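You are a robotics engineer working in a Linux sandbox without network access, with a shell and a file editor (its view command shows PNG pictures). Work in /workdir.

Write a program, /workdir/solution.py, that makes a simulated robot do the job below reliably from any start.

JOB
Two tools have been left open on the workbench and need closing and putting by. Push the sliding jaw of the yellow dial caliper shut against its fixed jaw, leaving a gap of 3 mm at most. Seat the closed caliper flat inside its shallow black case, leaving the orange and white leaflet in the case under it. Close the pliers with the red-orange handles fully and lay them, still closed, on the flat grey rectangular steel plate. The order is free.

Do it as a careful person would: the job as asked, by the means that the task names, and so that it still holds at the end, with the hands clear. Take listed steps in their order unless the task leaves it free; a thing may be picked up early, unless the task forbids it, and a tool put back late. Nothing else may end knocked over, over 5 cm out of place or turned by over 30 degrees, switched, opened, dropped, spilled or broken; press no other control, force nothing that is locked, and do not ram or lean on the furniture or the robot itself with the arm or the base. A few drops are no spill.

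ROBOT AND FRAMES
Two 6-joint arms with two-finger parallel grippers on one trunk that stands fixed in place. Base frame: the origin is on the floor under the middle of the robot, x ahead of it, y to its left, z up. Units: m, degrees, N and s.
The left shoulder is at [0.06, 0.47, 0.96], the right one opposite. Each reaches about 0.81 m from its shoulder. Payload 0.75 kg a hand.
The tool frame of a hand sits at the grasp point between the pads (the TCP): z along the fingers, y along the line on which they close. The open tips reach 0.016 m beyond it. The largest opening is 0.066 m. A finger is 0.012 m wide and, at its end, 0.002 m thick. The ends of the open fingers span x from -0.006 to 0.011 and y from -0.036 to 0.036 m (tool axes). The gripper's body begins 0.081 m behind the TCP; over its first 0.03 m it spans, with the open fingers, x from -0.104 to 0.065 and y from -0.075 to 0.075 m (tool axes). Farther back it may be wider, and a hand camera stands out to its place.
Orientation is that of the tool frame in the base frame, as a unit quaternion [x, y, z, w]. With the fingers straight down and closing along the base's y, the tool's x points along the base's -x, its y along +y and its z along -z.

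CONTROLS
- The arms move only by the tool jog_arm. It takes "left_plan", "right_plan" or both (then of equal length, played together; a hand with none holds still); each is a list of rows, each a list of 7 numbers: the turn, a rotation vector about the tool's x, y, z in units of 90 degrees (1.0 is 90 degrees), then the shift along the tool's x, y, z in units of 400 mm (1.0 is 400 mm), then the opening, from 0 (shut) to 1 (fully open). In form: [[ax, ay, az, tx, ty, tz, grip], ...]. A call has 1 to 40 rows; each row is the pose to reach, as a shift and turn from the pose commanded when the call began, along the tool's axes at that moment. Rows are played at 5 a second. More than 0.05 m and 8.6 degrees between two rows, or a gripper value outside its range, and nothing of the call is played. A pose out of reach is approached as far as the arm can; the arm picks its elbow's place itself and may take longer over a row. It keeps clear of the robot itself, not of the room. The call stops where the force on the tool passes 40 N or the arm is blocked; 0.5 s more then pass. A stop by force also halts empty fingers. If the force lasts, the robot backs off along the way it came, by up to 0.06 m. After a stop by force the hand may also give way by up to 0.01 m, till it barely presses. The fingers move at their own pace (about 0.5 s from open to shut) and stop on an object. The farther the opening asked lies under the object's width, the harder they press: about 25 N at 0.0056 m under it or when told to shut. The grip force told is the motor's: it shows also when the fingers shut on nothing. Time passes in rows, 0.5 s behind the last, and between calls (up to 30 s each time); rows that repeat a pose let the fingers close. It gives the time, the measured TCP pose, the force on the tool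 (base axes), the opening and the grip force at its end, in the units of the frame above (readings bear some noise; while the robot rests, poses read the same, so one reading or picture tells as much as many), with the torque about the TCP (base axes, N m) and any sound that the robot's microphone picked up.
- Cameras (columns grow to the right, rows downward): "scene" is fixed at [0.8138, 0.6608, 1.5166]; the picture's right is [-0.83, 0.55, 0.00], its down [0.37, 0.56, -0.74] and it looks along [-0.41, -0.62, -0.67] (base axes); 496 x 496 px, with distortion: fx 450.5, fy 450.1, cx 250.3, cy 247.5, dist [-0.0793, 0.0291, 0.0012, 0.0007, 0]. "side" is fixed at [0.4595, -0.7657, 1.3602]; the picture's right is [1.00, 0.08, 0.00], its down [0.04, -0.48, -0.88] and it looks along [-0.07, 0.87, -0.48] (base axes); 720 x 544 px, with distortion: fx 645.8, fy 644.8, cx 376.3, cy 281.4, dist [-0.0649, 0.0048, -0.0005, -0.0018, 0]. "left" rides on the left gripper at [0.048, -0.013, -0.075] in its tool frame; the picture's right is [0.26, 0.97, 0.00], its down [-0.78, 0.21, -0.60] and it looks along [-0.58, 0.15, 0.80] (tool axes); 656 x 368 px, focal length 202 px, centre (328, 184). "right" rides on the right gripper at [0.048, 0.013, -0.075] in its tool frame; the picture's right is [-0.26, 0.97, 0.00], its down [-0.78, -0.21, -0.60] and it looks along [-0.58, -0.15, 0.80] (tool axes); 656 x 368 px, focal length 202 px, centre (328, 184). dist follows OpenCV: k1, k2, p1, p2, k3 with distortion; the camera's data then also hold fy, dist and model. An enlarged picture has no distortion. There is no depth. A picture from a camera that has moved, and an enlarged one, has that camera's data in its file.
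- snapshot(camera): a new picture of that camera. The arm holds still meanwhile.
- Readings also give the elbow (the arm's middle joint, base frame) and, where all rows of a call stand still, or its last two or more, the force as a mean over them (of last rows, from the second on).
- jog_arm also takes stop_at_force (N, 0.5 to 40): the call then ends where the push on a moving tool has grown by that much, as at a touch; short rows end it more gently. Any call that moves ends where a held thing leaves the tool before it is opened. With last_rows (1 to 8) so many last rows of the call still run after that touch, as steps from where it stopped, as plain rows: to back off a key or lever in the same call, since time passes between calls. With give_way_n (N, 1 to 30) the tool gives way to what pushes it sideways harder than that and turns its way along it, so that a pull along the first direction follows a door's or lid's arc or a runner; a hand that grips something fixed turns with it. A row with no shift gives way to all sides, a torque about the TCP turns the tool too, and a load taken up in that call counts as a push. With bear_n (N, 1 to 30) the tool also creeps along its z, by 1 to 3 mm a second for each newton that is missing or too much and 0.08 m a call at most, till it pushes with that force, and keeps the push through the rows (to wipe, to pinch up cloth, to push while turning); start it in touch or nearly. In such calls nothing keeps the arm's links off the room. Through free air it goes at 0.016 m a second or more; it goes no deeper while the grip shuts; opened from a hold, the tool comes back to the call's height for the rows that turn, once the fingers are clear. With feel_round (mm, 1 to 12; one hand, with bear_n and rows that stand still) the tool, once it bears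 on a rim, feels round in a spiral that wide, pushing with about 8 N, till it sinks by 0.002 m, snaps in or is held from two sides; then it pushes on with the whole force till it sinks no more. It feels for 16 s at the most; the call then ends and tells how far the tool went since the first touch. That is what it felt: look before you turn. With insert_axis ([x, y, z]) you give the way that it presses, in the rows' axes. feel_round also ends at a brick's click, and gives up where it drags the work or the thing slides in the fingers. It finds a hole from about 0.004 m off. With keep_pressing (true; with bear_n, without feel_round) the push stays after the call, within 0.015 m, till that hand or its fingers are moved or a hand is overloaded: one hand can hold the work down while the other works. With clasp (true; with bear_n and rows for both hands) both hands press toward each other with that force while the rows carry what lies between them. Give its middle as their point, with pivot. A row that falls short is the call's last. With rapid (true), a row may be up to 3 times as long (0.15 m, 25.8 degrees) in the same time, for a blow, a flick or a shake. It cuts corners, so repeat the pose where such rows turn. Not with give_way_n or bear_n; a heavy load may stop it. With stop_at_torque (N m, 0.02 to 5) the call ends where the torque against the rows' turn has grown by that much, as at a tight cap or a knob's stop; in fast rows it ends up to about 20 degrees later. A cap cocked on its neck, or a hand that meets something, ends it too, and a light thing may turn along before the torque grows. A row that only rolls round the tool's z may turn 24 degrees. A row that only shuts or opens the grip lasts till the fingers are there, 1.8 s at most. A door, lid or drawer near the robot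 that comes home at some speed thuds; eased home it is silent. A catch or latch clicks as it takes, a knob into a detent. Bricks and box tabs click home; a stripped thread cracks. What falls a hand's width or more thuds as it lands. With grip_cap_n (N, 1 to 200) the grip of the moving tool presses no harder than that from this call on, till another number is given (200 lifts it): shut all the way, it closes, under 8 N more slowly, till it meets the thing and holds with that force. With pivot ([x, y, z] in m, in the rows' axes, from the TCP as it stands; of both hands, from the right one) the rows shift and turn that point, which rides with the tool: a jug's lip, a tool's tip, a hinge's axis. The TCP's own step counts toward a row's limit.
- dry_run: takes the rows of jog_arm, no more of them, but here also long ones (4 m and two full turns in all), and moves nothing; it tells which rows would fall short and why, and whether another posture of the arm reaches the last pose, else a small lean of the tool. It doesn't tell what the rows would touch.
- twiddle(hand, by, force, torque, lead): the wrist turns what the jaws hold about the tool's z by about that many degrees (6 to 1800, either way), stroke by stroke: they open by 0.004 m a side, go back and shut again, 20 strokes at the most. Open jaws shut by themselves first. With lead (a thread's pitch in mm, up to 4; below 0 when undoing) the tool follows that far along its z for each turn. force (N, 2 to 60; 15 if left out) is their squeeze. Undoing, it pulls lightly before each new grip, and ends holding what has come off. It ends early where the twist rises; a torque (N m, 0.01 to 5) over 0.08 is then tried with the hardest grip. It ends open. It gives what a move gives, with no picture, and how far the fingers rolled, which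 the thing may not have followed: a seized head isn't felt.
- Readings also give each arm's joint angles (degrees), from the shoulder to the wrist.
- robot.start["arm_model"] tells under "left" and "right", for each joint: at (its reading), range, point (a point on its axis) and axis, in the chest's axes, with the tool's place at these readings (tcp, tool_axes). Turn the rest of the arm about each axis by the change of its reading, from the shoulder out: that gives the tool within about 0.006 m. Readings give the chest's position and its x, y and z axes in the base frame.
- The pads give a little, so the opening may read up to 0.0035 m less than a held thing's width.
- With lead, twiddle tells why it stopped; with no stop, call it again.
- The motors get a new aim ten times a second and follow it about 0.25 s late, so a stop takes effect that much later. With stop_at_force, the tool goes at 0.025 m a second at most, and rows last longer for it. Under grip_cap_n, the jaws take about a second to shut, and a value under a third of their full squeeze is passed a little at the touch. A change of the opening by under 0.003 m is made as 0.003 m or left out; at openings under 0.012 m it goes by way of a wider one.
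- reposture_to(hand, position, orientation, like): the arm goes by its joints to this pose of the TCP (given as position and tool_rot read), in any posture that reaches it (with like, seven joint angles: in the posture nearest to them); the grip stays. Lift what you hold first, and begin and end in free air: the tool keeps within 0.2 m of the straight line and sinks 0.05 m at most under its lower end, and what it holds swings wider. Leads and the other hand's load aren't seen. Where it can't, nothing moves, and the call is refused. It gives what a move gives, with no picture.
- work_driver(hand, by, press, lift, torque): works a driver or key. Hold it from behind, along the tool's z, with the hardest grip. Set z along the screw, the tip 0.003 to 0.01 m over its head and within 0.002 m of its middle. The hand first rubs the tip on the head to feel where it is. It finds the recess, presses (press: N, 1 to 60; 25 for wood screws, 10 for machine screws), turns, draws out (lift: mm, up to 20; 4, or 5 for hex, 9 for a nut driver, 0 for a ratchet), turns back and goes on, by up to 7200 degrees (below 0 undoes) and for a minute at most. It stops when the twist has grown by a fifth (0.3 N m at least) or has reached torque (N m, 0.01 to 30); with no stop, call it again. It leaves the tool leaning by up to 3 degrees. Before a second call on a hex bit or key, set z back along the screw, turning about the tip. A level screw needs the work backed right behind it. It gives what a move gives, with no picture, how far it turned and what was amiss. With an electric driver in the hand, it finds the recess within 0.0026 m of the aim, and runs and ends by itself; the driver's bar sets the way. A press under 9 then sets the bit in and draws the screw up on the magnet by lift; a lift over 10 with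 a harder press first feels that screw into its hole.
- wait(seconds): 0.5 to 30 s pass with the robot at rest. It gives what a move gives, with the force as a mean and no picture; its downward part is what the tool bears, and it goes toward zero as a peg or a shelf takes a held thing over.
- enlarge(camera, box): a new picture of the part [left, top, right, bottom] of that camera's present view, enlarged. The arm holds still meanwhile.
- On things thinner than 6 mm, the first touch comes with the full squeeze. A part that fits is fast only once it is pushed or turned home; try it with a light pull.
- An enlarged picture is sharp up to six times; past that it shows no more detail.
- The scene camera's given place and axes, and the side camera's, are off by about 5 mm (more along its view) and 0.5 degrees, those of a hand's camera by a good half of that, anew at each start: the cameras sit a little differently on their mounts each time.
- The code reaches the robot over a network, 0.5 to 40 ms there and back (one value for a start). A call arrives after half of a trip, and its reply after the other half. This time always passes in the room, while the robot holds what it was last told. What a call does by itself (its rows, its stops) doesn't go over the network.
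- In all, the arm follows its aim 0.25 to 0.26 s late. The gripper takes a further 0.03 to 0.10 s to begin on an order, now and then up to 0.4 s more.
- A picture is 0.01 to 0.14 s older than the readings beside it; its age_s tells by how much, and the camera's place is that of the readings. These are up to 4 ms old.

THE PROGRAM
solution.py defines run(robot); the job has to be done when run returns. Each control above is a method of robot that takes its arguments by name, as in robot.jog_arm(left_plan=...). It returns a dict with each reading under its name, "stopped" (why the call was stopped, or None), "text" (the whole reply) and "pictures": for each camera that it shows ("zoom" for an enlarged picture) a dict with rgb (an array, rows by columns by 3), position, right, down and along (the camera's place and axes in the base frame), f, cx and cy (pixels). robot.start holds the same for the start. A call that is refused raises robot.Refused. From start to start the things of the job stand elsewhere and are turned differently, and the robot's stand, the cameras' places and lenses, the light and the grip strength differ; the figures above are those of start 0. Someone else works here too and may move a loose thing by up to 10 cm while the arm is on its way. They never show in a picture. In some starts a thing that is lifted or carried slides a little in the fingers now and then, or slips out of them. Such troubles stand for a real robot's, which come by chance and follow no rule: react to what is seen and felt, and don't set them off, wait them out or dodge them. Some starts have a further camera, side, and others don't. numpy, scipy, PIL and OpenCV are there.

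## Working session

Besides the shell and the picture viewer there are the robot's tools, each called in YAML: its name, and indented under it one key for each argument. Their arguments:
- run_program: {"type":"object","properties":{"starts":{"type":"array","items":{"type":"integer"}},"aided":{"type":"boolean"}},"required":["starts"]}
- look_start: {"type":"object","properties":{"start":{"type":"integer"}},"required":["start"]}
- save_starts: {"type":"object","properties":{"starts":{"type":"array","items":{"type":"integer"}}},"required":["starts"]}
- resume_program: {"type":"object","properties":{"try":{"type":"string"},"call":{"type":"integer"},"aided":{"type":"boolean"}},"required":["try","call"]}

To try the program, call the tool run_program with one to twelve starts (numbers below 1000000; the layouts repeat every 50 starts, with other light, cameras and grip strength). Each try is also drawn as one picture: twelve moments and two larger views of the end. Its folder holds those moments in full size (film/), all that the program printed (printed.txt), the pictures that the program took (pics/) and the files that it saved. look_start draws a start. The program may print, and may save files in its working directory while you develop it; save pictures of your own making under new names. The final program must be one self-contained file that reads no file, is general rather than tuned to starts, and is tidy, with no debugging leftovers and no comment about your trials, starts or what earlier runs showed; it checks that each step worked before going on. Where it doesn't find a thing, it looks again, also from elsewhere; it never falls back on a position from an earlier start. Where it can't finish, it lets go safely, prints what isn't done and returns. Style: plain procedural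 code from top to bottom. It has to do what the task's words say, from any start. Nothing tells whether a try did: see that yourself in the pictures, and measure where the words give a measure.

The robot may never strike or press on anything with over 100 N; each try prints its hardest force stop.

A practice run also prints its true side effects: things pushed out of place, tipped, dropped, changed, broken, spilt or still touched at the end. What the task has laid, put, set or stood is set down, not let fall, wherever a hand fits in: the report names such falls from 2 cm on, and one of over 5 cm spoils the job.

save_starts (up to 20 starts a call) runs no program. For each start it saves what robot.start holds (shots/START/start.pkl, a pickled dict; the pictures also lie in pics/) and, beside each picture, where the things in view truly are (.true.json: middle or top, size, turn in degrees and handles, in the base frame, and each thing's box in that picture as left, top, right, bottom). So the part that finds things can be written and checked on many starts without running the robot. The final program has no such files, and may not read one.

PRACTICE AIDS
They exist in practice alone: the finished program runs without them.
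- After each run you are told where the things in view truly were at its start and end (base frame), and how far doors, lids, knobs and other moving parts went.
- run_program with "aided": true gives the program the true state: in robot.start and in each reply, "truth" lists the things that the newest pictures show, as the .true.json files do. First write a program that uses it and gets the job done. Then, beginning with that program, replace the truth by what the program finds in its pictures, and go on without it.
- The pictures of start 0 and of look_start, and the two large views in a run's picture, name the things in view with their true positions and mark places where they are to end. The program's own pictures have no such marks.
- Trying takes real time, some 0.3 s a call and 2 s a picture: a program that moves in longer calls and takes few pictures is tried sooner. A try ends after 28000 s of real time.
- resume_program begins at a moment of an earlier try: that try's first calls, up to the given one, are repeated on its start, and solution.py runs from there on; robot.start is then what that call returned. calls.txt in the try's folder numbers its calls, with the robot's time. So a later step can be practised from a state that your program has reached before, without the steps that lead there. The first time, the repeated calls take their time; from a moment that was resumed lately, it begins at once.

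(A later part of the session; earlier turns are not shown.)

run_program:
  starts: [10,11,12,13,14,15,16,18,20,53,86,67]
  aided: true

```text
start 10: the program ran to its end; ended at 204 s after 177 calls; force stops 0; side effects: none; picture: runs/014_start10/film.png
truly, at the start (base frame, m): caliper slide middle [0.439, -0.147, 0.866], slid to 0.06 (shut 0.0, open 0.135); dial caliper middle [0.425, -0.158, 0.863], turned -94.0 degrees; caliper case top [0.544, -0.169, 0.864], turned -90.0 degrees; pliers handle middle [0.399, 0.235, 0.866], turned to 30.0 degrees (shut 0.0, open 32.0); pliers middle [0.422, 0.205, 0.866], turned 41.0 degrees; steel plate middle [0.727, 0.265, 0.863], turned -180.0 degrees; dial needle middle [0.444, -0.149, 0.873], turned to 2160.0 degrees (shut 0.0, open 360.0); big nut middle [0.4, 0.43, 0.864], turned -50.0 degrees; instruction leaflet middle [0.552, -0.136, 0.864], its own corners [[0.59, -0.199, 0.864], [0.59, -0.073, 0.864], [0.514, -0.073, 0.864], [0.514, -0.199, 0.865]], 100% lying open; caliper case middle [0.544, -0.169, 0.865], turned -90.0 degrees; wire brush middle [0.606, 0.22, 0.88], turned -88.0 degrees; long bolt middle [0.441, 0.481, 0.865], turned 20.0 degrees; big nut middle [0.51, 0.435, 0.864], turned -90.0 degrees; big nut middle [0.492, 0.455, 0.864], turned -70.0 degrees; long bolt middle [0.548, 0.468, 0.865], turned -98.0 degrees; hammer middle [0.648, -0.14, 0.876], turned -93.0 degrees
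truly, at the end (base frame, m): caliper slide middle [0.533, -0.241, 0.87], slid to 0.0001 (shut 0.0, open 0.135); dial caliper middle [0.547, -0.17, 0.867], turned 90.0 degrees; caliper case top [0.544, -0.169, 0.864], turned -90.0 degrees; pliers handle middle [0.723, 0.274, 0.872], turned to 0.0 degrees (shut 0.0, open 32.0); pliers middle [0.728, 0.258, 0.872], turned -15.0 degrees; steel plate middle [0.727, 0.265, 0.863], turned -180.0 degrees; big nut middle [0.4, 0.43, 0.864], turned -50.0 degrees; dial needle middle [0.527, -0.24, 0.877], turned to 2.9 degrees (shut 0.0, open 360.0); long bolt middle [0.441, 0.481, 0.865], turned 20.0 degrees; caliper case middle [0.544, -0.169, 0.865], turned -90.0 degrees
truly, parts that move: caliper slide slides from 0 (shut) to 135 (open) mm: 60 at the start, -0 to 60 on the way, 0.1 at the end; pliers handle turns from 0 (shut) to 32 (open) degrees: 30 at the start, -0 to 30 on the way, 0 at the end; dial needle turns from 0 (shut) to 360 (open) degrees: 2160 at the start, -0 to 2160 on the way, 2.9 at the end; bracket bolt turns from 0 (shut) to 200 (open) degrees: 0 at the start, 0 to 0 on the way, 0 at the end; left workbench drawer slides from 0 (shut) to 544 (open) mm: 0 at the start, 0 to 0 on the way, 0 at the end; started screw turns from 0 (shut) to 1656 (open) degrees: 0 at the start, 0 to 0 on the way, 0 at the end; started nail slides from 0 (shut) to 24 (open) mm: 0 at the start, 0 to 0 on the way, 0 at the end; right workbench drawer slides from 0 (shut) to 544 (open) mm: 0 at the start, 0 to 0 on the way, 0 at the end
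Done: the caliper lies shut in its case and the pliers lie shut on the plate.

start 11: the program ran to its end; ended at 224 s after 207 calls; force stops 0; side effects: none; picture: runs/014_start11/film.png
truly, at the start (base frame, m): caliper slide middle [0.394, -0.245, 0.866], slid to 0.06 (shut 0.0, open 0.135); dial caliper middle [0.381, -0.256, 0.863], turned -90.0 degrees; caliper case top [0.494, -0.169, 0.864], turned -90.0 degrees; pliers handle middle [0.396, 0.133, 0.866], turned to 30.0 degrees (shut 0.0, open 32.0); pliers middle [0.406, 0.169, 0.866], turned 167.0 degrees; steel plate middle [0.678, 0.291, 0.863], turned 4.0 degrees; caliper case middle [0.494, -0.169, 0.865], turned -90.0 degrees; instruction leaflet middle [0.502, -0.136, 0.864], its own corners [[0.54, -0.199, 0.864], [0.54, -0.073, 0.864], [0.464, -0.073, 0.864], [0.464, -0.199, 0.865]], 100% lying open; wire brush middle [0.556, 0.22, 0.88], turned -88.0 degrees; big nut middle [0.35, 0.43, 0.864], turned -50.0 degrees; hammer middle [0.598, -0.14, 0.876], turned -93.0 degrees; big nut middle [0.46, 0.435, 0.864], turned -90.0 degrees; big nut middle [0.442, 0.455, 0.864], turned -70.0 degrees; long bolt middle [0.391, 0.481, 0.865], turned 20.0 degrees; bracket bolt middle [0.657, 0.102, 0.882], turned to 0.0 degrees (shut 0.0, open 200.0)
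truly, at the end (base frame, m): caliper slide middle [0.482, -0.242, 0.87], slid to 0.0 (shut 0.0, open 0.135); dial caliper middle [0.497, -0.171, 0.867], turned 89.0 degrees; caliper case top [0.491, -0.172, 0.864], turned -91.0 degrees; pliers handle middle [0.686, 0.281, 0.872], turned to 0.0 degrees (shut 0.0, open 32.0); pliers middle [0.683, 0.298, 0.872], turned 158.0 degrees; steel plate middle [0.678, 0.291, 0.863], turned 4.0 degrees; big nut middle [0.35, 0.43, 0.864], turned -50.0 degrees; caliper case middle [0.491, -0.172, 0.865], turned -91.0 degrees; long bolt middle [0.391, 0.481, 0.865], turned 20.0 degrees; instruction leaflet middle [0.5, -0.139, 0.864], its own corners [[0.537, -0.203, 0.864], [0.539, -0.077, 0.864], [0.463, -0.076, 0.864], [0.461, -0.202, 0.865]], 100% lying open; big nut middle [0.442, 0.455, 0.864], turned -70.0 degrees; big nut middle [0.46, 0.435, 0.864], turned -90.0 degrees; wire brush middle [0.556, 0.22, 0.88], turned -88.0 degrees
truly, parts that move: caliper slide slides from 0 (shut) to 135 (open) mm: 60 at the start, -0 to 60 on the way, 0 at the end; pliers handle turns from 0 (shut) to 32 (open) degrees: 30 at the start, -0 to 30 on the way, 0 at the end; bracket bolt turns from 0 (shut) to 200 (open) degrees: 0 at the start, 0 to 0 on the way, 0 at the end; dial needle turns from 0 (shut) to 360 (open) degrees: 2160 at the start, -0 to 2160 on the way, 0 at the end; left workbench drawer slides from 0 (shut) to 544 (open) mm: 0 at the start, 0 to 0 on the way, 0 at the end; started nail slides from 0 (shut) to 24 (open) mm: 0 at the start, 0 to 0 on the way, 0 at the end; ultrasonic bath timer knob turns from 0 (shut) to 270 (open) degrees: 0 at the start, 0 to 0 on the way, 0 at the end; ultrasonic bath power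 button slides from 0 (shut) to 2 (open) mm: -0 at the start, -0 to -0 on the way, -0 at the end
Done: the caliper lies shut in its case and the pliers lie shut on the plate.

start 12: the program ran to its end; ended at 205 s after 191 calls; force stops 0; side effects: none; picture: runs/014_start12/film.png
truly, at the start (base frame, m): caliper slide middle [0.28, -0.062, 0.866], slid to 0.06 (shut 0.0, open 0.135); dial caliper middle [0.294, -0.051, 0.863], turned 83.0 degrees; caliper case top [0.444, -0.169, 0.864], turned -90.0 degrees; pliers handle middle [0.352, 0.346, 0.866], turned to 30.0 degrees (shut 0.0, open 32.0); pliers middle [0.339, 0.311, 0.866], turned -18.0 degrees; steel plate middle [0.644, 0.292, 0.863], turned 95.0 degrees; instruction leaflet middle [0.452, -0.136, 0.864], its own corners [[0.49, -0.2, 0.864], [0.49, -0.073, 0.864], [0.414, -0.073, 0.864], [0.414, -0.199, 0.865]], 100% lying open; caliper case middle [0.444, -0.169, 0.865], turned -90.0 degrees; big nut middle [0.3, 0.43, 0.864], turned -50.0 degrees; wire brush middle [0.506, 0.22, 0.88], turned -88.0 degrees; big nut middle [0.41, 0.435, 0.864], turned -90.0 degrees; long bolt middle [0.342, 0.481, 0.865], turned 20.0 degrees; big nut middle [0.392, 0.455, 0.864], turned -70.0 degrees; long bolt middle [0.448, 0.468, 0.865], turned -98.0 degrees; long bolt middle [0.397, 0.518, 0.865], turned -138.0 degrees; bracket bolt middle [0.607, 0.102, 0.882], turned to 0.0 degrees (shut 0.0, open 200.0)
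truly, at the end (base frame, m): caliper slide middle [0.432, -0.24, 0.87], slid to 0.0 (shut 0.0, open 0.135); dial caliper middle [0.447, -0.168, 0.867], turned 89.0 degrees; caliper case top [0.44, -0.171, 0.864], turned -91.0 degrees; pliers handle middle [0.649, 0.302, 0.872], turned to 0.0 degrees (shut 0.0, open 32.0); pliers middle [0.642, 0.286, 0.872], turned -54.0 degrees; steel plate middle [0.644, 0.292, 0.863], turned 95.0 degrees; big nut middle [0.3, 0.43, 0.864], turned -50.0 degrees; caliper case middle [0.44, -0.171, 0.865], turned -91.0 degrees; instruction leaflet middle [0.449, -0.138, 0.864], its own corners [[0.486, -0.201, 0.864], [0.488, -0.075, 0.864], [0.412, -0.074, 0.864], [0.41, -0.2, 0.865]], 100% lying open; long bolt middle [0.342, 0.481, 0.865], turned 20.0 degrees; wire brush middle [0.506, 0.22, 0.88], turned -88.0 degrees; big nut middle [0.41, 0.435, 0.864], turned -90.0 degrees; big nut middle [0.392, 0.455, 0.864], turned -70.0 degrees; long bolt middle [0.448, 0.468, 0.865], turned -98.0 degrees; long bolt middle [0.397, 0.518, 0.865], turned -138.0 degrees; hammer middle [0.548, -0.14, 0.876], turned -93.0 degrees
truly, parts that move: caliper slide slides from 0 (shut) to 135 (open) mm: 60 at the start, -0 to 63.1 on the way, 0 at the end; pliers handle turns from 0 (shut) to 32 (open) degrees: 30 at the start, -0 to 30 on the way, 0 at the end; bracket bolt turns from 0 (shut) to 200 (open) degrees: 0 at the start, 0 to 0 on the way, 0 at the end; dial needle turns from 0 (shut) to 360 (open) degrees: 2160 at the start, -0 to 2271.1 on the way, 0 at the end; ultrasonic bath timer knob turns from 0 (shut) to 270 (open) degrees: 0 at the start, 0 to 0 on the way, 0 at the end; ultrasonic bath power button slides from 0 (shut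) to 2 (open) mm: -0 at the start, -0 to -0 on the way, -0 at the end; started nail slides from 0 (shut) to 24 (open) mm: 0 at the start, 0 to 0 on the way, 0 at the end; started screw turns from 0 (shut) to 1656 (open) degrees: 0 at the start, 0 to 0 on the way, 0 at the end
Done: the caliper lies shut in its case and the pliers lie shut on the plate.

start 13: the program ran to its end; ended at 221 s after 201 calls; force stops 0; side effects: none; picture: runs/014_start13/film.png
truly, at the start (base frame, m): caliper slide middle [0.365, -0.162, 0.866], slid to 0.06 (shut 0.0, open 0.135); dial caliper middle [0.35, -0.172, 0.863], turned -100.0 degrees; caliper case top [0.363, 0.11, 0.864], turned 88.0 degrees; pliers handle middle [0.413, 0.327, 0.866], turned to 30.0 degrees (shut 0.0, open 32.0); pliers middle [0.384, 0.351, 0.866], turned -127.0 degrees; steel plate middle [0.682, 0.283, 0.863], turned -177.0 degrees; instruction leaflet middle [0.354, 0.077, 0.864], its own corners [[0.318, 0.141, 0.863], [0.314, 0.015, 0.864], [0.39, 0.013, 0.864], [0.394, 0.139, 0.865]], 100% lying open; caliper case middle [0.363, 0.11, 0.865], turned 88.0 degrees; big nut middle [0.35, 0.48, 0.864], turned -50.0 degrees; long bolt middle [0.391, 0.531, 0.865], turned 20.0 degrees; big nut middle [0.46, 0.485, 0.864], turned -90.0 degrees; big nut middle [0.442, 0.505, 0.864], turned -70.0 degrees; long bolt middle [0.498, 0.518, 0.865], turned -98.0 degrees; long bolt middle [0.447, 0.568, 0.865], turned -138.0 degrees; wire brush middle [0.556, 0.27, 0.88], turned -88.0 degrees; long bolt middle [0.532, 0.548, 0.865], turned -76.0 degrees
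truly, at the end (base frame, m): caliper slide middle [0.354, 0.041, 0.87], slid to 0.0001 (shut 0.0, open 0.135); dial caliper middle [0.369, 0.112, 0.868], turned 88.0 degrees; caliper case top [0.363, 0.11, 0.864], turned 88.0 degrees; pliers handle middle [0.692, 0.271, 0.872], turned to 0.0 degrees (shut 0.0, open 32.0); pliers middle [0.686, 0.287, 0.872], turned 168.0 degrees; steel plate middle [0.682, 0.284, 0.863], turned -177.0 degrees; caliper case middle [0.363, 0.11, 0.865], turned 88.0 degrees; instruction leaflet middle [0.353, 0.078, 0.864], its own corners [[0.315, 0.141, 0.863], [0.314, 0.015, 0.864], [0.39, 0.014, 0.864], [0.391, 0.14, 0.865]], 100% lying open; big nut middle [0.35, 0.48, 0.864], turned -50.0 degrees; wire brush middle [0.556, 0.27, 0.88], turned -88.0 degrees; long bolt middle [0.391, 0.531, 0.865], turned 20.0 degrees
truly, parts that move: caliper slide slides from 0 (shut) to 135 (open) mm: 60 at the start, -0 to 60 on the way, 0.1 at the end; pliers handle turns from 0 (shut) to 32 (open) degrees: 30 at the start, -0 to 30 on the way, 0 at the end; started nail slides from 0 (shut) to 24 (open) mm: 0 at the start, 0 to 0 on the way, 0 at the end; bracket bolt turns from 0 (shut) to 200 (open) degrees: 0 at the start, 0 to 0 on the way, 0 at the end; started screw turns from 0 (shut) to 1656 (open) degrees: 0 at the start, 0 to 0 on the way, 0 at the end; dial needle turns from 0 (shut) to 360 (open) degrees: 2160 at the start, -0 to 2160 on the way, 3.7 at the end; ultrasonic bath power button slides from 0 (shut) to 2 (open) mm: -0 at the start, -0 to -0 on the way, -0 at the end; ultrasonic bath timer knob turns from 0 (shut) to 270 (open) degrees: 0 at the start, 0 to 0 on the way, 0 at the end
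Done: the caliper lies shut in its case and the pliers lie shut on the plate.

start 14: the program ran to its end; ended at 200 s after 178 calls; force stops 0; side effects: none; picture: runs/014_start14/film.png
truly, at the start (base frame, m): caliper slide middle [0.315, -0.141, 0.866], slid to 0.06 (shut 0.0, open 0.135); dial caliper middle [0.303, -0.155, 0.863], turned -84.0 degrees; caliper case top [0.444, -0.119, 0.864], turned -90.0 degrees; pliers handle middle [0.423, 0.266, 0.866], turned to 30.0 degrees (shut 0.0, open 32.0); pliers middle [0.388, 0.252, 0.866], turned -64.0 degrees; steel plate middle [0.667, 0.31, 0.863], turned 89.0 degrees; instruction leaflet middle [0.452, -0.086, 0.864], its own corners [[0.49, -0.149, 0.864], [0.49, -0.023, 0.864], [0.414, -0.023, 0.864], [0.414, -0.149, 0.865]], 100% lying open; caliper case middle [0.444, -0.119, 0.865], turned -90.0 degrees; wire brush middle [0.506, 0.27, 0.88], turned -88.0 degrees; hammer middle [0.548, -0.09, 0.876], turned -93.0 degrees; big nut middle [0.3, 0.48, 0.864], turned -50.0 degrees; bracket bolt middle [0.607, 0.152, 0.882], turned to 0.0 degrees (shut 0.0, open 200.0); started nail middle [0.66, -0.02, 0.911], slid to 0.0 (shut 0.0, open 0.024); pine batten middle [0.655, -0.08, 0.882], turned -95.0 degrees; started screw middle [0.65, -0.14, 0.902], turned to 0.0 degrees (shut 0.0, open 1656.0); big nut middle [0.41, 0.485, 0.864], turned -90.0 degrees
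truly, at the end (base frame, m): caliper slide middle [0.456, -0.045, 0.87], slid to 0.0 (shut 0.0, open 0.135); dial caliper middle [0.442, -0.117, 0.868], turned -91.0 degrees; caliper case top [0.444, -0.119, 0.864], turned -90.0 degrees; pliers handle middle [0.675, 0.318, 0.872], turned to 0.0 degrees (shut 0.0, open 32.0); pliers middle [0.667, 0.303, 0.872], turned -61.0 degrees; steel plate middle [0.668, 0.31, 0.863], turned 89.0 degrees; big nut middle [0.3, 0.48, 0.864], turned -50.0 degrees; caliper case middle [0.444, -0.119, 0.865], turned -90.0 degrees; instruction leaflet middle [0.452, -0.086, 0.864], its own corners [[0.49, -0.149, 0.864], [0.49, -0.023, 0.864], [0.414, -0.023, 0.864], [0.414, -0.149, 0.865]], 100% lying open; wire brush middle [0.506, 0.27, 0.88], turned -88.0 degrees; long bolt middle [0.341, 0.531, 0.865], turned 20.0 degrees; big nut middle [0.41, 0.485, 0.864], turned -90.0 degrees; big nut middle [0.392, 0.505, 0.864], turned -70.0 degrees; hammer middle [0.548, -0.09, 0.876], turned -93.0 degrees
truly, parts that move: caliper slide slides from 0 (shut) to 135 (open) mm: 60 at the start, -0 to 60 on the way, 0 at the end; pliers handle turns from 0 (shut) to 32 (open) degrees: 30 at the start, -0 to 30 on the way, 0 at the end; bracket bolt turns from 0 (shut) to 200 (open) degrees: 0 at the start, 0 to 0 on the way, 0 at the end; started nail slides from 0 (shut) to 24 (open) mm: 0 at the start, 0 to 0 on the way, 0 at the end; started screw turns from 0 (shut) to 1656 (open) degrees: 0 at the start, 0 to 0 on the way, 0 at the end; dial needle turns from 0 (shut) to 360 (open) degrees: 2160 at the start, -0 to 2160 on the way, 0 at the end; ultrasonic bath timer knob turns from 0 (shut) to 270 (open) degrees: 0 at the start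, 0 to 0 on the way, 0 at the end; ultrasonic bath power button slides from 0 (shut) to 2 (open) mm: -0 at the start, -0 to -0 on the way, -0 at the end
Done: the caliper lies shut in its case and the pliers lie shut on the plate.

start 15: the program ran to its end; ended at 233 s after 211 calls; force stops 0; side effects: none; picture: runs/014_start15/film.png
truly, at the start (base frame, m): caliper slide middle [0.384, -0.149, 0.866], slid to 0.06 (shut 0.0, open 0.135); dial caliper middle [0.373, -0.163, 0.863], turned -81.0 degrees; caliper case top [0.544, -0.119, 0.864], turned -90.0 degrees; pliers handle middle [0.446, 0.07, 0.866], turned to 30.0 degrees (shut 0.0, open 32.0); pliers middle [0.422, 0.098, 0.866], turned -136.0 degrees; steel plate middle [0.734, 0.362, 0.863], turned -3.0 degrees; caliper case middle [0.544, -0.119, 0.865], turned -90.0 degrees; instruction leaflet middle [0.552, -0.086, 0.864], its own corners [[0.59, -0.149, 0.864], [0.59, -0.023, 0.864], [0.514, -0.023, 0.864], [0.514, -0.149, 0.865]], 100% lying open; wire brush middle [0.606, 0.27, 0.88], turned -88.0 degrees; hammer middle [0.648, -0.09, 0.876], turned -93.0 degrees
truly, at the end (base frame, m): caliper slide middle [0.532, -0.191, 0.87], slid to 0.0 (shut 0.0, open 0.135); dial caliper middle [0.546, -0.12, 0.867], turned 89.0 degrees; caliper case top [0.541, -0.121, 0.864], turned -91.0 degrees; pliers handle middle [0.747, 0.351, 0.872], turned to 0.0 degrees (shut 0.0, open 32.0); pliers middle [0.739, 0.367, 0.872], turned 173.0 degrees; steel plate middle [0.734, 0.362, 0.863], turned -3.0 degrees; big nut middle [0.4, 0.48, 0.864], turned -50.0 degrees; caliper case middle [0.541, -0.121, 0.865], turned -91.0 degrees
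truly, parts that move: caliper slide slides from 0 (shut) to 135 (open) mm: 60 at the start, -0 to 60 on the way, 0 at the end; pliers handle turns from 0 (shut) to 32 (open) degrees: 30 at the start, -0 to 30 on the way, 0 at the end; dial needle turns from 0 (shut) to 360 (open) degrees: 2160 at the start, -0 to 2160 on the way, 0 at the end; bracket bolt turns from 0 (shut) to 200 (open) degrees: 0 at the start, 0 to 0 on the way, 0 at the end; left workbench drawer slides from 0 (shut) to 544 (open) mm: 0 at the start, 0 to 0 on the way, 0 at the end; started nail slides from 0 (shut) to 24 (open) mm: 0 at the start, 0 to 0 on the way, 0 at the end; started screw turns from 0 (shut) to 1656 (open) degrees: 0 at the start, 0 to 0 on the way, 0 at the end; right workbench drawer slides from 0 (shut) to 544 (open) mm: 0 at the start, 0 to 0 on the way, 0 at the end
Done: the caliper lies shut in its case and the pliers lie shut on the plate.

start 16: the program ran to its end; ended at 219 s after 200 calls; force stops 0; side effects: none; picture: runs/014_start16/film.png
truly, at the start (base frame, m): caliper slide middle [0.297, -0.159, 0.866], slid to 0.06 (shut 0.0, open 0.135); dial caliper middle [0.288, -0.175, 0.863], turned -70.0 degrees; caliper case top [0.444, -0.169, 0.864], turned -90.0 degrees; pliers handle middle [0.352, 0.106, 0.866], turned to 30.0 degrees (shut 0.0, open 32.0); pliers middle [0.329, 0.136, 0.866], turned -139.0 degrees; steel plate middle [0.641, 0.263, 0.863], turned -70.0 degrees; wire brush middle [0.506, 0.22, 0.88], turned -88.0 degrees; instruction leaflet middle [0.452, -0.136, 0.864], its own corners [[0.49, -0.199, 0.864], [0.49, -0.073, 0.864], [0.414, -0.073, 0.864], [0.414, -0.199, 0.865]], 100% lying open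; caliper case middle [0.444, -0.169, 0.865], turned -90.0 degrees; big nut middle [0.3, 0.43, 0.864], turned -50.0 degrees; bracket bolt middle [0.607, 0.102, 0.882], turned to 0.0 degrees (shut 0.0, open 200.0); hammer middle [0.548, -0.14, 0.876], turned -93.0 degrees; big nut middle [0.41, 0.435, 0.864], turned -90.0 degrees; big nut middle [0.392, 0.455, 0.864], turned -70.0 degrees; clamp bracket middle [0.615, 0.1, 0.885], turned -107.0 degrees; long bolt middle [0.341, 0.481, 0.865], turned 20.0 degrees
truly, at the end (base frame, m): caliper slide middle [0.453, -0.098, 0.87], slid to 0.0 (shut 0.0, open 0.135); dial caliper middle [0.44, -0.17, 0.868], turned -90.0 degrees; caliper case top [0.444, -0.169, 0.864], turned -90.0 degrees; pliers handle middle [0.644, 0.25, 0.872], turned to 0.0 degrees (shut 0.0, open 32.0); pliers middle [0.646, 0.267, 0.872], turned 140.0 degrees; steel plate middle [0.643, 0.264, 0.863], turned -70.0 degrees; big nut middle [0.3, 0.43, 0.864], turned -50.0 degrees; caliper case middle [0.444, -0.169, 0.865], turned -90.0 degrees; instruction leaflet middle [0.451, -0.136, 0.864], its own corners [[0.488, -0.2, 0.864], [0.489, -0.073, 0.864], [0.413, -0.073, 0.864], [0.412, -0.199, 0.865]], 100% lying open; long bolt middle [0.341, 0.481, 0.865], turned 20.0 degrees; big nut middle [0.41, 0.435, 0.864], turned -90.0 degrees; big nut middle [0.392, 0.455, 0.864], turned -70.0 degrees; wire brush middle [0.506, 0.22, 0.88], turned -88.0 degrees; hammer middle [0.548, -0.14, 0.876], turned -93.0 degrees; long bolt middle [0.448, 0.468, 0.865], turned -98.0 degrees; long bolt middle [0.397, 0.518, 0.865], turned -138.0 degrees
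truly, parts that move: caliper slide slides from 0 (shut) to 135 (open) mm: 60 at the start, -0 to 60 on the way, 0 at the end; pliers handle turns from 0 (shut) to 32 (open) degrees: 30 at the start, -0 to 30 on the way, 0 at the end; bracket bolt turns from 0 (shut) to 200 (open) degrees: 0 at the start, 0 to 0 on the way, 0 at the end; started nail slides from 0 (shut) to 24 (open) mm: 0 at the start, 0 to 0 on the way, 0 at the end; started screw turns from 0 (shut) to 1656 (open) degrees: 0 at the start, 0 to 0 on the way, 0 at the end; dial needle turns from 0 (shut) to 360 (open) degrees: 2160 at the start, -0 to 2160 on the way, 0 at the end; left workbench drawer slides from 0 (shut) to 544 (open) mm: 0 at the start, 0 to 0 on the way, 0 at the end; ultrasonic bath timer knob turns from 0 (shut) to 270 (open) degrees: 0 at the start, 0 to 0 on the way, 0 at the end
Done: the caliper lies shut in its case and the pliers lie shut on the plate.

start 18: the program ran to its end; ended at 242 s after 212 calls; force stops 0; side effects: none; picture: runs/014_start18/film.png
truly, at the start (base frame, m): caliper slide middle [0.34, -0.206, 0.866], slid to 0.06 (shut 0.0, open 0.135); dial caliper middle [0.331, -0.222, 0.863], turned -71.0 degrees; caliper case top [0.349, 0.048, 0.864], turned 83.0 degrees; pliers handle middle [0.326, 0.294, 0.866], turned to 30.0 degrees (shut 0.0, open 32.0); pliers middle [0.364, 0.291, 0.866], turned 89.0 degrees; steel plate middle [0.656, 0.274, 0.863], turned 88.0 degrees; instruction leaflet middle [0.337, 0.016, 0.864], its own corners [[0.306, 0.083, 0.863], [0.292, -0.043, 0.864], [0.368, -0.051, 0.864], [0.382, 0.074, 0.865]], 100% lying open; caliper case middle [0.349, 0.048, 0.865], turned 83.0 degrees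; big nut middle [0.35, 0.43, 0.864], turned -50.0 degrees; big nut middle [0.46, 0.435, 0.864], turned -90.0 degrees; wire brush middle [0.556, 0.22, 0.88], turned -88.0 degrees; big nut middle [0.442, 0.455, 0.864], turned -70.0 degrees; long bolt middle [0.392, 0.481, 0.865], turned 20.0 degrees; long bolt middle [0.498, 0.468, 0.865], turned -98.0 degrees; long bolt middle [0.447, 0.518, 0.865], turned -138.0 degrees; long bolt middle [0.532, 0.498, 0.865], turned -76.0 degrees
truly, at the end (base frame, m): caliper slide middle [0.33, -0.023, 0.87], slid to 0.0007 (shut 0.0, open 0.135); dial caliper middle [0.351, 0.046, 0.868], turned 83.0 degrees; caliper case top [0.349, 0.048, 0.864], turned 83.0 degrees; pliers handle middle [0.662, 0.288, 0.872], turned to 0.0 degrees (shut 0.0, open 32.0); pliers middle [0.653, 0.273, 0.872], turned -62.0 degrees; steel plate middle [0.656, 0.274, 0.863], turned 88.0 degrees; caliper case middle [0.349, 0.048, 0.865], turned 83.0 degrees; instruction leaflet middle [0.338, 0.014, 0.864], its own corners [[0.308, 0.081, 0.864], [0.292, -0.043, 0.864], [0.367, -0.054, 0.864], [0.383, 0.072, 0.865]], 100% lying open; big nut middle [0.35, 0.43, 0.864], turned -50.0 degrees; long bolt middle [0.392, 0.481, 0.865], turned 20.0 degrees; big nut middle [0.442, 0.455, 0.864], turned -70.0 degrees; big nut middle [0.46, 0.435, 0.864], turned -90.0 degrees; wire brush middle [0.556, 0.22, 0.88], turned -88.0 degrees
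truly, parts that move: caliper slide slides from 0 (shut) to 135 (open) mm: 60 at the start, -0 to 60 on the way, 0.7 at the end; pliers handle turns from 0 (shut) to 32 (open) degrees: 30 at the start, -0 to 30 on the way, 0 at the end; bracket bolt turns from 0 (shut) to 200 (open) degrees: 0 at the start, 0 to 0 on the way, 0 at the end; started nail slides from 0 (shut) to 24 (open) mm: 0 at the start, 0 to 0 on the way, 0 at the end; dial needle turns from 0 (shut) to 360 (open) degrees: 2160 at the start, -0 to 2160 on the way, 24.5 at the end; left workbench drawer slides from 0 (shut) to 544 (open) mm: 0 at the start, 0 to 0 on the way, 0 at the end; right workbench drawer slides from 0 (shut) to 544 (open) mm: 0 at the start, 0 to 0 on the way, 0 at the end; ultrasonic bath timer knob turns from 0 (shut) to 270 (open) degrees: 0 at the start, 0 to 0 on the way, 0 at the end
Done: the caliper lies shut in its case and the pliers lie shut on the plate.

start 20: the program ran to its end; ended at 223 s after 205 calls; force stops 2, the hardest at 44 N; side effects: none; picture: runs/014_start20/film.png
truly, at the start (base frame, m): caliper slide middle [0.312, -0.089, 0.866], slid to 0.06 (shut 0.0, open 0.135); dial caliper middle [0.295, -0.091, 0.863], turned -126.0 degrees; caliper case top [0.444, -0.119, 0.864], turned -90.0 degrees; pliers handle middle [0.393, 0.338, 0.866], turned to 30.0 degrees (shut 0.0, open 32.0); pliers middle [0.362, 0.317, 0.866], turned -53.0 degrees; steel plate middle [0.655, 0.319, 0.863], turned -98.0 degrees; instruction leaflet middle [0.452, -0.086, 0.864], its own corners [[0.49, -0.149, 0.864], [0.49, -0.023, 0.864], [0.414, -0.023, 0.864], [0.414, -0.15, 0.865]], 100% lying open; caliper case middle [0.444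, -0.119, 0.865], turned -90.0 degrees; wire brush middle [0.506, 0.27, 0.88], turned -88.0 degrees; big nut middle [0.3, 0.48, 0.864], turned -50.0 degrees; big nut middle [0.41, 0.485, 0.864], turned -90.0 degrees; hammer middle [0.548, -0.09, 0.876], turned -93.0 degrees; big nut middle [0.392, 0.505, 0.864], turned -70.0 degrees; long bolt middle [0.342, 0.531, 0.865], turned 20.0 degrees; bracket bolt middle [0.607, 0.152, 0.882], turned to 0.0 degrees (shut 0.0, open 200.0); long bolt middle [0.448, 0.518, 0.865], turned -98.0 degrees
truly, at the end (base frame, m): caliper slide middle [0.432, -0.192, 0.87], slid to 0.0 (shut 0.0, open 0.135); dial caliper middle [0.446, -0.121, 0.867], turned 89.0 degrees; caliper case top [0.443, -0.122, 0.864], turned -91.0 degrees; pliers handle middle [0.661, 0.331, 0.872], turned to 0.0 degrees (shut 0.0, open 32.0); pliers middle [0.651, 0.317, 0.872], turned -68.0 degrees; steel plate middle [0.657, 0.319, 0.863], turned -98.0 degrees; caliper case middle [0.443, -0.122, 0.865], turned -91.0 degrees; big nut middle [0.3, 0.48, 0.864], turned -50.0 degrees; instruction leaflet middle [0.453, -0.089, 0.864], its own corners [[0.488, -0.154, 0.864], [0.494, -0.028, 0.864], [0.419, -0.024, 0.864], [0.412, -0.15, 0.865]], 100% lying open; wire brush middle [0.506, 0.27, 0.88], turned -88.0 degrees; long bolt middle [0.342, 0.531, 0.865], turned 20.0 degrees; hammer middle [0.549, -0.09, 0.876], turned -93.0 degrees; big nut middle [0.41, 0.485, 0.864], turned -90.0 degrees; big nut middle [0.392, 0.505, 0.864], turned -70.0 degrees
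truly, parts that move: caliper slide slides from 0 (shut) to 135 (open) mm: 60 at the start, -0 to 60 on the way, 0 at the end; pliers handle turns from 0 (shut) to 32 (open) degrees: 30 at the start, -0 to 30 on the way, 0 at the end; bracket bolt turns from 0 (shut) to 200 (open) degrees: 0 at the start, 0 to 0 on the way, 0 at the end; started nail slides from 0 (shut) to 24 (open) mm: 0 at the start, 0 to 0 on the way, 0 at the end; started screw turns from 0 (shut) to 1656 (open) degrees: 0 at the start, 0 to 0 on the way, 0 at the end; dial needle turns from 0 (shut) to 360 (open) degrees: 2160 at the start, -0 to 2160.1 on the way, 0 at the end; ultrasonic bath timer knob turns from 0 (shut) to 270 (open) degrees: 0 at the start, 0 to 0 on the way, 0 at the end; ultrasonic bath power button slides from 0 (shut) to 2 (open) mm: -0 at the start, -0 to -0 on the way, -0 at the end
Done: the caliper lies shut in its case and the pliers lie shut on the plate.

start 53: the program ran to its end; ended at 237 s after 209 calls; force stops 0; side effects: none; picture: runs/014_start53/film.png
truly, at the start (base frame, m): caliper slide middle [0.364, -0.171, 0.866], slid to 0.06 (shut 0.0, open 0.135); dial caliper middle [0.355, -0.187, 0.863], turned -70.0 degrees; caliper case top [0.494, -0.169, 0.864], turned -90.0 degrees; pliers handle middle [0.368, 0.211, 0.866], turned to 30.0 degrees (shut 0.0, open 32.0); pliers middle [0.371, 0.248, 0.866], turned 179.0 degrees; steel plate middle [0.707, 0.274, 0.863], turned -92.0 degrees; instruction leaflet middle [0.502, -0.136, 0.864], its own corners [[0.54, -0.199, 0.864], [0.54, -0.073, 0.864], [0.464, -0.073, 0.864], [0.464, -0.199, 0.865]], 100% lying open; caliper case middle [0.494, -0.169, 0.865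], turned -90.0 degrees; wire brush middle [0.556, 0.22, 0.88], turned -88.0 degrees; big nut middle [0.35, 0.43, 0.864], turned -50.0 degrees; big nut middle [0.46, 0.435, 0.864], turned -90.0 degrees; big nut middle [0.442, 0.455, 0.864], turned -70.0 degrees; hammer middle [0.598, -0.14, 0.876], turned -93.0 degrees; long bolt middle [0.391, 0.481, 0.865], turned 20.0 degrees; long bolt middle [0.498, 0.468, 0.865], turned -98.0 degrees; bracket bolt middle [0.657, 0.102, 0.882], turned to 0.0 degrees (shut 0.0, open 200.0)
truly, at the end (base frame, m): caliper slide middle [0.488, -0.239, 0.87], slid to 0.0008 (shut 0.0, open 0.135); dial caliper middle [0.503, -0.168, 0.867], turned 88.0 degrees; caliper case top [0.494, -0.169, 0.864], turned -90.0 degrees; pliers handle middle [0.696, 0.26, 0.872], turned to 0.0 degrees (shut 0.0, open 32.0); pliers middle [0.705, 0.275, 0.872], turned 119.0 degrees; steel plate middle [0.707, 0.274, 0.863], turned -92.0 degrees; big nut middle [0.35, 0.43, 0.864], turned -50.0 degrees; caliper case middle [0.494, -0.169, 0.865], turned -90.0 degrees; instruction leaflet middle [0.502, -0.136, 0.864], its own corners [[0.54, -0.199, 0.864], [0.54, -0.073, 0.864], [0.464, -0.073, 0.864], [0.464, -0.199, 0.865]], 100% lying open; long bolt middle [0.391, 0.481, 0.865], turned 20.0 degrees; big nut middle [0.442, 0.455, 0.864], turned -70.0 degrees; big nut middle [0.46, 0.435, 0.864], turned -90.0 degrees
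truly, parts that move: caliper slide slides from 0 (shut) to 135 (open) mm: 60 at the start, -0 to 60 on the way, 0.8 at the end; pliers handle turns from 0 (shut) to 32 (open) degrees: 30 at the start, -0 to 30 on the way, 0 at the end; bracket bolt turns from 0 (shut) to 200 (open) degrees: 0 at the start, 0 to 0 on the way, 0 at the end; started screw turns from 0 (shut) to 1656 (open) degrees: 0 at the start, 0 to 0 on the way, 0 at the end; started nail slides from 0 (shut) to 24 (open) mm: 0 at the start, 0 to 0 on the way, 0 at the end; dial needle turns from 0 (shut) to 360 (open) degrees: 2160 at the start, -0 to 2160 on the way, 29.4 at the end; ultrasonic bath timer knob turns from 0 (shut) to 270 (open) degrees: 0 at the start, 0 to 0 on the way, 0 at the end; parts scale tare button slides from 0 (shut) to 2 (open) mm: -0 at the start, -0 to -0 on the way, -0 at the end
Done: the caliper lies shut in its case and the pliers lie shut on the plate.

start 86: the program ran to its end; ended at 279 s after 247 calls; force stops 0; side effects: none; picture: runs/014_start86/film.png
truly, at the start (base frame, m): caliper slide middle [0.358, -0.025, 0.866], slid to 0.06 (shut 0.0, open 0.135); dial caliper middle [0.342, -0.034, 0.863], turned -103.0 degrees; caliper case top [0.494, -0.119, 0.864], turned -90.0 degrees; pliers handle middle [0.393, 0.215, 0.866], turned to 30.0 degrees (shut 0.0, open 32.0); pliers middle [0.418, 0.243, 0.866], turned 140.0 degrees; steel plate middle [0.69, 0.34, 0.863], turned -102.0 degrees; dial needle middle [0.364, -0.028, 0.873], turned to 2160.0 degrees (shut 0.0, open 360.0); caliper case middle [0.494, -0.119, 0.865], turned -90.0 degrees; instruction leaflet middle [0.502, -0.086, 0.864], its own corners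 [[0.54, -0.15, 0.864], [0.54, -0.023, 0.864], [0.464, -0.023, 0.864], [0.464, -0.15, 0.865]], 100% lying open; wire brush middle [0.556, 0.27, 0.88], turned -88.0 degrees; big nut middle [0.35, 0.48, 0.864], turned -50.0 degrees; big nut middle [0.46, 0.485, 0.864], turned -90.0 degrees; big nut middle [0.442, 0.505, 0.864], turned -70.0 degrees; hammer middle [0.598, -0.09, 0.876], turned -93.0 degrees; long bolt middle [0.392, 0.531, 0.865], turned 20.0 degrees; bracket bolt middle [0.657, 0.152, 0.882], turned to 0.0 degrees (shut 0.0, open 200.0)
truly, at the end (base frame, m): caliper slide middle [0.483, -0.188, 0.87], slid to 0.0 (shut 0.0, open 0.135); dial caliper middle [0.496, -0.117, 0.867], turned 90.0 degrees; caliper case top [0.494, -0.12, 0.864], turned -90.0 degrees; pliers handle middle [0.678, 0.328, 0.872], turned to 0.0 degrees (shut 0.0, open 32.0); pliers middle [0.688, 0.342, 0.872], turned 113.0 degrees; steel plate middle [0.69, 0.34, 0.863], turned -102.0 degrees; big nut middle [0.35, 0.48, 0.864], turned -50.0 degrees; caliper case middle [0.494, -0.12, 0.865], turned -90.0 degrees; instruction leaflet middle [0.502, -0.087, 0.864], its own corners [[0.54, -0.15, 0.864], [0.54, -0.023, 0.864], [0.464, -0.024, 0.864], [0.464, -0.15, 0.865]], 100% lying open; wire brush middle [0.556, 0.27, 0.88], turned -88.0 degrees; long bolt middle [0.392, 0.531, 0.865], turned 20.0 degrees
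truly, parts that move: caliper slide slides from 0 (shut) to 135 (open) mm: 60 at the start, -0 to 60 on the way, 0 at the end; pliers handle turns from 0 (shut) to 32 (open) degrees: 30 at the start, -0 to 30 on the way, 0 at the end; dial needle turns from 0 (shut) to 360 (open) degrees: 2160 at the start, -0 to 2160 on the way, 0.2 at the end; bracket bolt turns from 0 (shut) to 200 (open) degrees: 0 at the start, 0 to 0 on the way, 0 at the end; started screw turns from 0 (shut) to 1656 (open) degrees: 0 at the start, 0 to 0 on the way, 0 at the end; left workbench drawer slides from 0 (shut) to 544 (open) mm: 0 at the start, 0 to 0 on the way, 0 at the end; started nail slides from 0 (shut) to 24 (open) mm: 0 at the start, 0 to 0 on the way, 0 at the end; ultrasonic bath power button slides from 0 (shut) to 2 (open) mm: -0 at the start, -0 to -0 on the way, -0 at the end
Done: the caliper lies shut in its case and the pliers lie shut on the plate.

start 67: the program ran to its end; ended at 234 s after 206 calls; force stops 0; side effects: none; picture: runs/014_start67/film.png
truly, at the start (base frame, m): caliper slide middle [0.391, -0.032, 0.866], slid to 0.06 (shut 0.0, open 0.135); dial caliper middle [0.375, -0.04, 0.863], turned -107.0 degrees; caliper case top [0.544, -0.119, 0.864], turned -90.0 degrees; pliers handle middle [0.448, 0.186, 0.866], turned to 30.0 degrees (shut 0.0, open 32.0); pliers middle [0.41, 0.189, 0.866], turned -93.0 degrees; steel plate middle [0.751, 0.327, 0.863], turned -95.0 degrees; instruction leaflet middle [0.552, -0.086, 0.864], its own corners [[0.59, -0.15, 0.864], [0.59, -0.023, 0.864], [0.514, -0.023, 0.864], [0.514, -0.15, 0.865]], 100% lying open; caliper case middle [0.544, -0.119, 0.865], turned -90.0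 degrees; big nut middle [0.4, 0.48, 0.864], turned -50.0 degrees; wire brush middle [0.606, 0.27, 0.88], turned -88.0 degrees; long bolt middle [0.442, 0.531, 0.865], turned 20.0 degrees; big nut middle [0.51, 0.485, 0.864], turned -90.0 degrees; big nut middle [0.492, 0.505, 0.864], turned -70.0 degrees; hammer middle [0.648, -0.09, 0.876], turned -93.0 degrees; long bolt middle [0.548, 0.518, 0.865], turned -98.0 degrees; long bolt middle [0.497, 0.568, 0.865], turned -138.0 degrees
truly, at the end (base frame, m): caliper slide middle [0.532, -0.191, 0.87], slid to 0.0004 (shut 0.0, open 0.135); dial caliper middle [0.545, -0.12, 0.867], turned 90.0 degrees; caliper case top [0.543, -0.12, 0.864], turned -90.0 degrees; pliers handle middle [0.757, 0.313, 0.872], turned to 0.0 degrees (shut 0.0, open 32.0); pliers middle [0.758, 0.331, 0.872], turned 145.0 degrees; steel plate middle [0.751, 0.327, 0.863], turned -95.0 degrees; big nut middle [0.4, 0.48, 0.864], turned -50.0 degrees; caliper case middle [0.543, -0.12, 0.865], turned -90.0 degrees
truly, parts that move: caliper slide slides from 0 (shut) to 135 (open) mm: 60 at the start, -0 to 60 on the way, 0.4 at the end; pliers handle turns from 0 (shut) to 32 (open) degrees: 30 at the start, -0 to 30 on the way, 0 at the end; dial needle turns from 0 (shut) to 360 (open) degrees: 2160 at the start, -0 to 2160 on the way, 12.7 at the end; bracket bolt turns from 0 (shut) to 200 (open) degrees: 0 at the start, 0 to 0 on the way, 0 at the end; left workbench drawer slides from 0 (shut) to 544 (open) mm: 0 at the start, 0 to 0 on the way, 0 at the end; started nail slides from 0 (shut) to 24 (open) mm: 0 at the start, 0 to 0 on the way, 0 at the end; started screw turns from 0 (shut) to 1656 (open) degrees: 0 at the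 start, 0 to 0 on the way, 0 at the end; right workbench drawer slides from 0 (shut) to 544 (open) mm: 0 at the start, 0 to 0 on the way, 0 at the end
Done: the caliper lies shut in its case and the pliers lie shut on the plate.
```

```bash
cd /workdir; python rs.py 014 | cut -c1-230; grep -B6 -A6 "stopped in" runs/014_start20/notes.txt | cut -c1-175
```

```text
014_start10 178 plans ['0.694 right (180, 5)', '1.48 left (0, 36)'] doubt 0 else 0 notlaid 0 grips ['36.5', '35.0'] tilt 3 over ['-4.99', '-3.38'] moved []
014_start11 208 plans ['0.364 right (0, 10)', '0.662 left (180, 27)'] doubt 1 else 0 notlaid 0 grips ['36.6', '42.2', '35.7'] tilt 3 over ['-4.29', '-3.55'] moved ['caliper case 4mm -1d']
014_start12 192 plans ['0.0169 right (0, 10)', '0.0112 right (0, 10)', '0.655 left (0, 18)'] doubt 1 else 1 notlaid 0 grips ['36.5', '37.2'] tilt 2 over ['-4.54', '-8.55'] moved ['caliper case 4mm -1d']
014_start13 202 plans ['0.836 right (0, 15)', '0.87 left (180, 30)'] doubt 0 else 0 notlaid 0 grips ['36.6', '41.4', '35.9'] tilt 3 over ['-4.19', '-2.28'] moved []
014_start14 179 plans ['0.282 right (180, 20)', '0.855 left (0, 27)'] doubt 0 else 0 notlaid 0 grips ['36.4', '34.9'] tilt 3 over ['-0.575', '-7.8'] moved []
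014_start15 212 plans ['0.527 right (0, 10)', '1.5 left (180, 36)'] doubt 1 else 0 notlaid 0 grips ['36.5', '42.0', '35.2'] tilt 3 over ['-4.5', '0.647'] moved ['caliper case 4mm -1d']
014_start16 201 plans ['0.096 right (180, 10)', '0.703 left (180, 27)'] doubt 1 else 0 notlaid 0 grips ['36.6', '42.8', '36.3'] tilt 7 over ['-5.26', '-6.64'] moved []
  stop stopped in row 8 (right hand): the held thing left the tool; the commanded pose is now the measured one
014_start18 213 plans ['0.316 right (0, 10)', '0.322 right (0, 10)', '1.26 left (0, 30)'] doubt 1 else 0 notlaid 1 grips ['36.6', '36.6', '35.2'] tilt 3 over ['-5.89', '-8.48'] moved []
  stop stopped in row 1 (left hand): the force on the tool passed its limit at 44 N (the readings are from after the stop); the commanded pose is now the mea
  stop stopped in row 2 (left hand): the force on the tool passed its limit at 40 N (the readings are from after the stop); the commanded pose is now the mea
014_start20 206 plans ['0.291 right (180, 10)', '0.948 left (0, 27)'] doubt 0 else 0 notlaid 0 grips ['36.4', '56.4', '43.9'] tilt 4 over ['-4.75', '-5.29'] moved ['caliper case 3mm -1d']
014_start53 210 plans ['0.324 right (0, 10)', '0.316 right (0, 10)', '2.84 left (180, 42)'] doubt 2 else 0 notlaid 0 grips ['36.6', '42.2', '35.7'] tilt 3 over ['-5.15', '-5.47'] moved []
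014_start67 207 plans ['1.49 right (180, 15)', '4.44 left (180, 42)'] doubt 1 else 0 notlaid 0 grips ['36.5', '42.1', '36.2'] tilt 5 over ['-5.12', '19.2'] moved []
  stop stopped in row 9 (right hand): the held thing left the tool; the commanded pose is now the measured one
014_start86 248 plans ['0.817 right (180, 15)', '0.822 right (180, 25)', '0.474 right (180, 10)', '2.28 left (180, 30)'] doubt 2 else 0 notlaid 1 grips ['36.5', '36.5', '41.8', '35.5'] tilt 5 over ['-5.13', '-0.199'] moved []
126   sink   [382.1 311.5 6.8] err [-0.1 0.2 4.6][0.1 -0.1 0.2] lag [-2.0 1.1 -5.6] F [2 0 7] open 66.0 q [129  34  39 -80] 
127   sink   [381.6 310.2 4.7] err [-0.6 -1.1 2.5][-0.1 -0.1 -0.4] lag [-1.3 2.3 -5.7] F [ 2 -1  6] open 66.0 q [129  35  39 -81] 
128   sink   [381.5 310.5 3.2] err [-0.7 -0.8 1.0][-0.2 0.0 -0.5] lag [-0.9 2.8 -6.4] F [ 0  2 12] open 66.0 q [129  35  39 -82] 
129   sink   [381.8 310.6 3.2] err [-0.4 -0.7 1.0][-0.2 -0.0 -0.3] lag [-0.6 3.2 -8.6] F [-6  2 16] open 66.0 q [129  35  39 -82] 
130   sink   [381.9 311.0 3.1] err [-0.3 -0.3 0.9][-0.4 -0.3 0.3] lag [-0.5 3.0 -10.7] F [-3  7 25] open 66.0 q [130  36  38 -82] 
130 touched  [381.9 311.0 3.1] err [-0.3 -0.3 0.9][-0.4 -0.3 0.3] lag [-0.5 3.0 -10.7] F [-3  7 25] open 66.0 q [130  36  38 -82] 
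131 gripped  [381.9 310.5 3.2] err [-0.3 -0.8 1.0][-0.5 -0.1 0.5] lag [0.0 0.0 0.0] F [-3  1 -1] open 56.4 q [130  36  38 -81] stopped in row 1 (left hand): the force on the t
close pliers [394.2 279.6 0.0][-69.4 0.0 -0.0] gap 0.5 share 0.98 len 0.31
        truth [0.392, 0.283, 0.867] -69 0 -0
136 relaxed  [385.5 313.6 4.9]  lag [2.5 0.1 -0.9] F [-11   3  -1] open 66.0 q [128  33  40 -80] 
137 risen    [383.3 312.6 32.7]  lag [3.9 0.1 9.3] F [ 1 -2 -9] open 66.0 q [125  29  46 -74] 
close pliers [394.8 278.6 0.0][-69.1 0.0 -0.0] gap 0.8 share 0.96 len 0.34
        truth [0.392, 0.283, 0.866] -69 0 -0
--
148   sink   [377.8 319.1 6.5] err [-1.3 -0.4 4.3][0.1 0.3 -0.4] lag [-0.7 1.1 -4.0] F [-3 -2  3] open 66.0 q [130  34  41 -83] 
149   sink   [378.9 319.1 5.5] err [-0.2 -0.5 3.4][-0.2 0.0 -0.4] lag [-0.8 1.5 -5.2] F [ 2 -1  6] open 66.0 q [130  35  40 -84] 
150   sink   [379.7 320.7 3.4] err [0.5 1.1 1.2][0.1 -0.2 0.4] lag [-1.3 0.4 -5.3] F [1 1 7] open 66.0 q [130  35  39 -83] 
151   sink   [379.8 320.8 3.2] err [0.7 1.2 1.1][-0.0 -0.2 0.5] lag [-1.7 -0.4 -7.3] F [-10   4  13] open 66.0 q [130  36  39 -84] 
152   sink   [380.0 320.7 3.4] err [0.9 1.1 1.2][-0.2 -0.3 0.2] lag [-2.1 -0.6 -9.6] F [-10   7  19] open 66.0 q [130  36  40 -84] 
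152 touched  [380.0 320.7 3.4] err [0.9 1.1 1.2][-0.2 -0.3 0.2] lag [-2.1 -0.6 -9.6] F [-10   7  19] open 66.0 q [130  36  40 -84] 
153 gripped  [379.4 319.5 3.5] err [0.3 -0.0 1.3][-0.6 -0.1 0.4] lag [0.0 0.0 0.0] F [-4  2  2] open 43.9 q [130  36  40 -85] stopped in row 2 (left hand): the force on the to
close pliers [396.2 279.7 0.0][-68.2 0.0 -0.0] gap 0.4 share 1.00 len 0.31
        truth [0.394, 0.282, 0.867] -68 0 -0
157 lifted   [372.3 319.4 73.3]  lag [3.3 -1.5 11.0] F [  2  -1 -11] open 34.7 q [123  27  55 -72] 
held pliers [389.5 277.1 72.2][-69.4 -2.1 -2.1] gap 0.4 share 0.98 len 0.63
        truth [0.388, 0.282, 0.939] -69 3 -0
161 carry    [430.1 317.4 83.3] err [-0.1 -1.2 9.7][-0.3 -1.5 -0.1] lag [3.5 -0.3 1.4] F [-12   2  -4] open 34.7 q [112  27  56 -73] 
```

```bash
cd /workdir && for r in 014_start18 014_start86 012_start17; do echo == $r; grep -B3 -A9 "held thing left" runs/$r/notes.txt | grep -v "   cand" | cut -c1-150; done; echo; grep -h -A2 "^doubt" runs/014*/notes.txt | grep -v "^--" | cut -c1-110
```

```text
== 014_start18
== 014_start86
== 012_start17

doubt pliers [635.2 317.3 6.0][160.0 0.0 -0.0] gap 0.5 share 0.74 len 0.35
close pliers [635.2 317.2 6.0][160.3 0.0 -0.0] gap 0.9 share 0.78 len 0.68
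        truth [0.644, 0.307, 0.872] 158 1 -0
doubt caliper [293.0 -46.5 -0.0][83.8 0.0 0.0] gap 58.7 share 0.02 len 0.46
close caliper [312.6 -37.0 0.0][88.3 0.0 -0.0] gap 56.7 share 0.09 len 1.04
        truth [0.35, -0.103, 0.863] 86 0 0.06
doubt pliers [701.4 362.2 6.0][172.6 0.0 -0.0] gap 0.7 share 0.76 len 0.32
close pliers [701.2 362.3 6.0][172.5 0.0 -0.0] gap 0.6 share 0.79 len 0.37
        truth [0.699, 0.366, 0.872] 173 1 -0
doubt pliers [612.0 283.0 6.0][140.3 0.0 -0.0] gap 0.9 share 0.70 len 0.36
close pliers [612.2 283.4 5.2][139.8 2.0 -1.7] gap 15.9 share 0.92 len 0.70 PROPPED
        truth [0.611, 0.287, 0.872] 140 2 -0
doubt caliper [352.7 45.8 4.5][82.4 0.0 -0.0] gap 0.7 share 0.71 len 0.53
close caliper [352.3 45.8 4.5][82.8 0.0 0.0] gap 0.7 share 0.81 len 1.05
        truth [0.351, 0.046, 0.868] 83 0 0.0007
doubt caliper [350.3 -190.8 -0.0][-69.6 -0.0 -0.0] gap 57.8 share 0.17 len 0.46
close caliper [350.2 -183.6 -0.0][-70.8 -0.0 -0.0] gap 65.0 share 0.12 len 0.74
        truth [0.35, -0.267, 0.863] -66 0 0.06
doubt pliers [685.3 304.2 6.0][119.5 0.0 -0.0] gap 0.3 share 0.67 len 0.30
close pliers [685.8 305.0 4.0][118.4 2.8 -0.6] gap -100.4 share 0.89 len 0.70 PROPPED
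        truth [0.681, 0.308, 0.872] 119 2 -0
doubt pliers [717.4 344.6 6.0][146.1 0.0 0.0] gap 0.7 share 0.72 len 0.29
close pliers [717.6 345.8 5.0][144.6 1.5 -0.7] gap 0.2 share 0.87 len 0.48 PROPPED
        truth [0.721, 0.348, 0.872] 145 1 -0
doubt caliper [341.2 -32.9 -0.0][-101.2 0.0 0.0] gap 5.4 share 0.03 len 0.28
close caliper [369.2 -41.2 -0.0][-105.7 0.0 0.0] gap -2.0 share 0.22 len 0.82
        truth [0.355, -0.098, 0.863] -106 0 0
doubt pliers [665.4 376.0 6.0][113.9 0.0 -0.0] gap 51.4 share 0.65 len 0.34
close pliers [666.4 376.0 4.3][112.8 2.6 -0.5] gap -0.9 share 0.88 len 0.75 PROPPED
        truth [0.667, 0.376, 0.872] 113 2 -0
```

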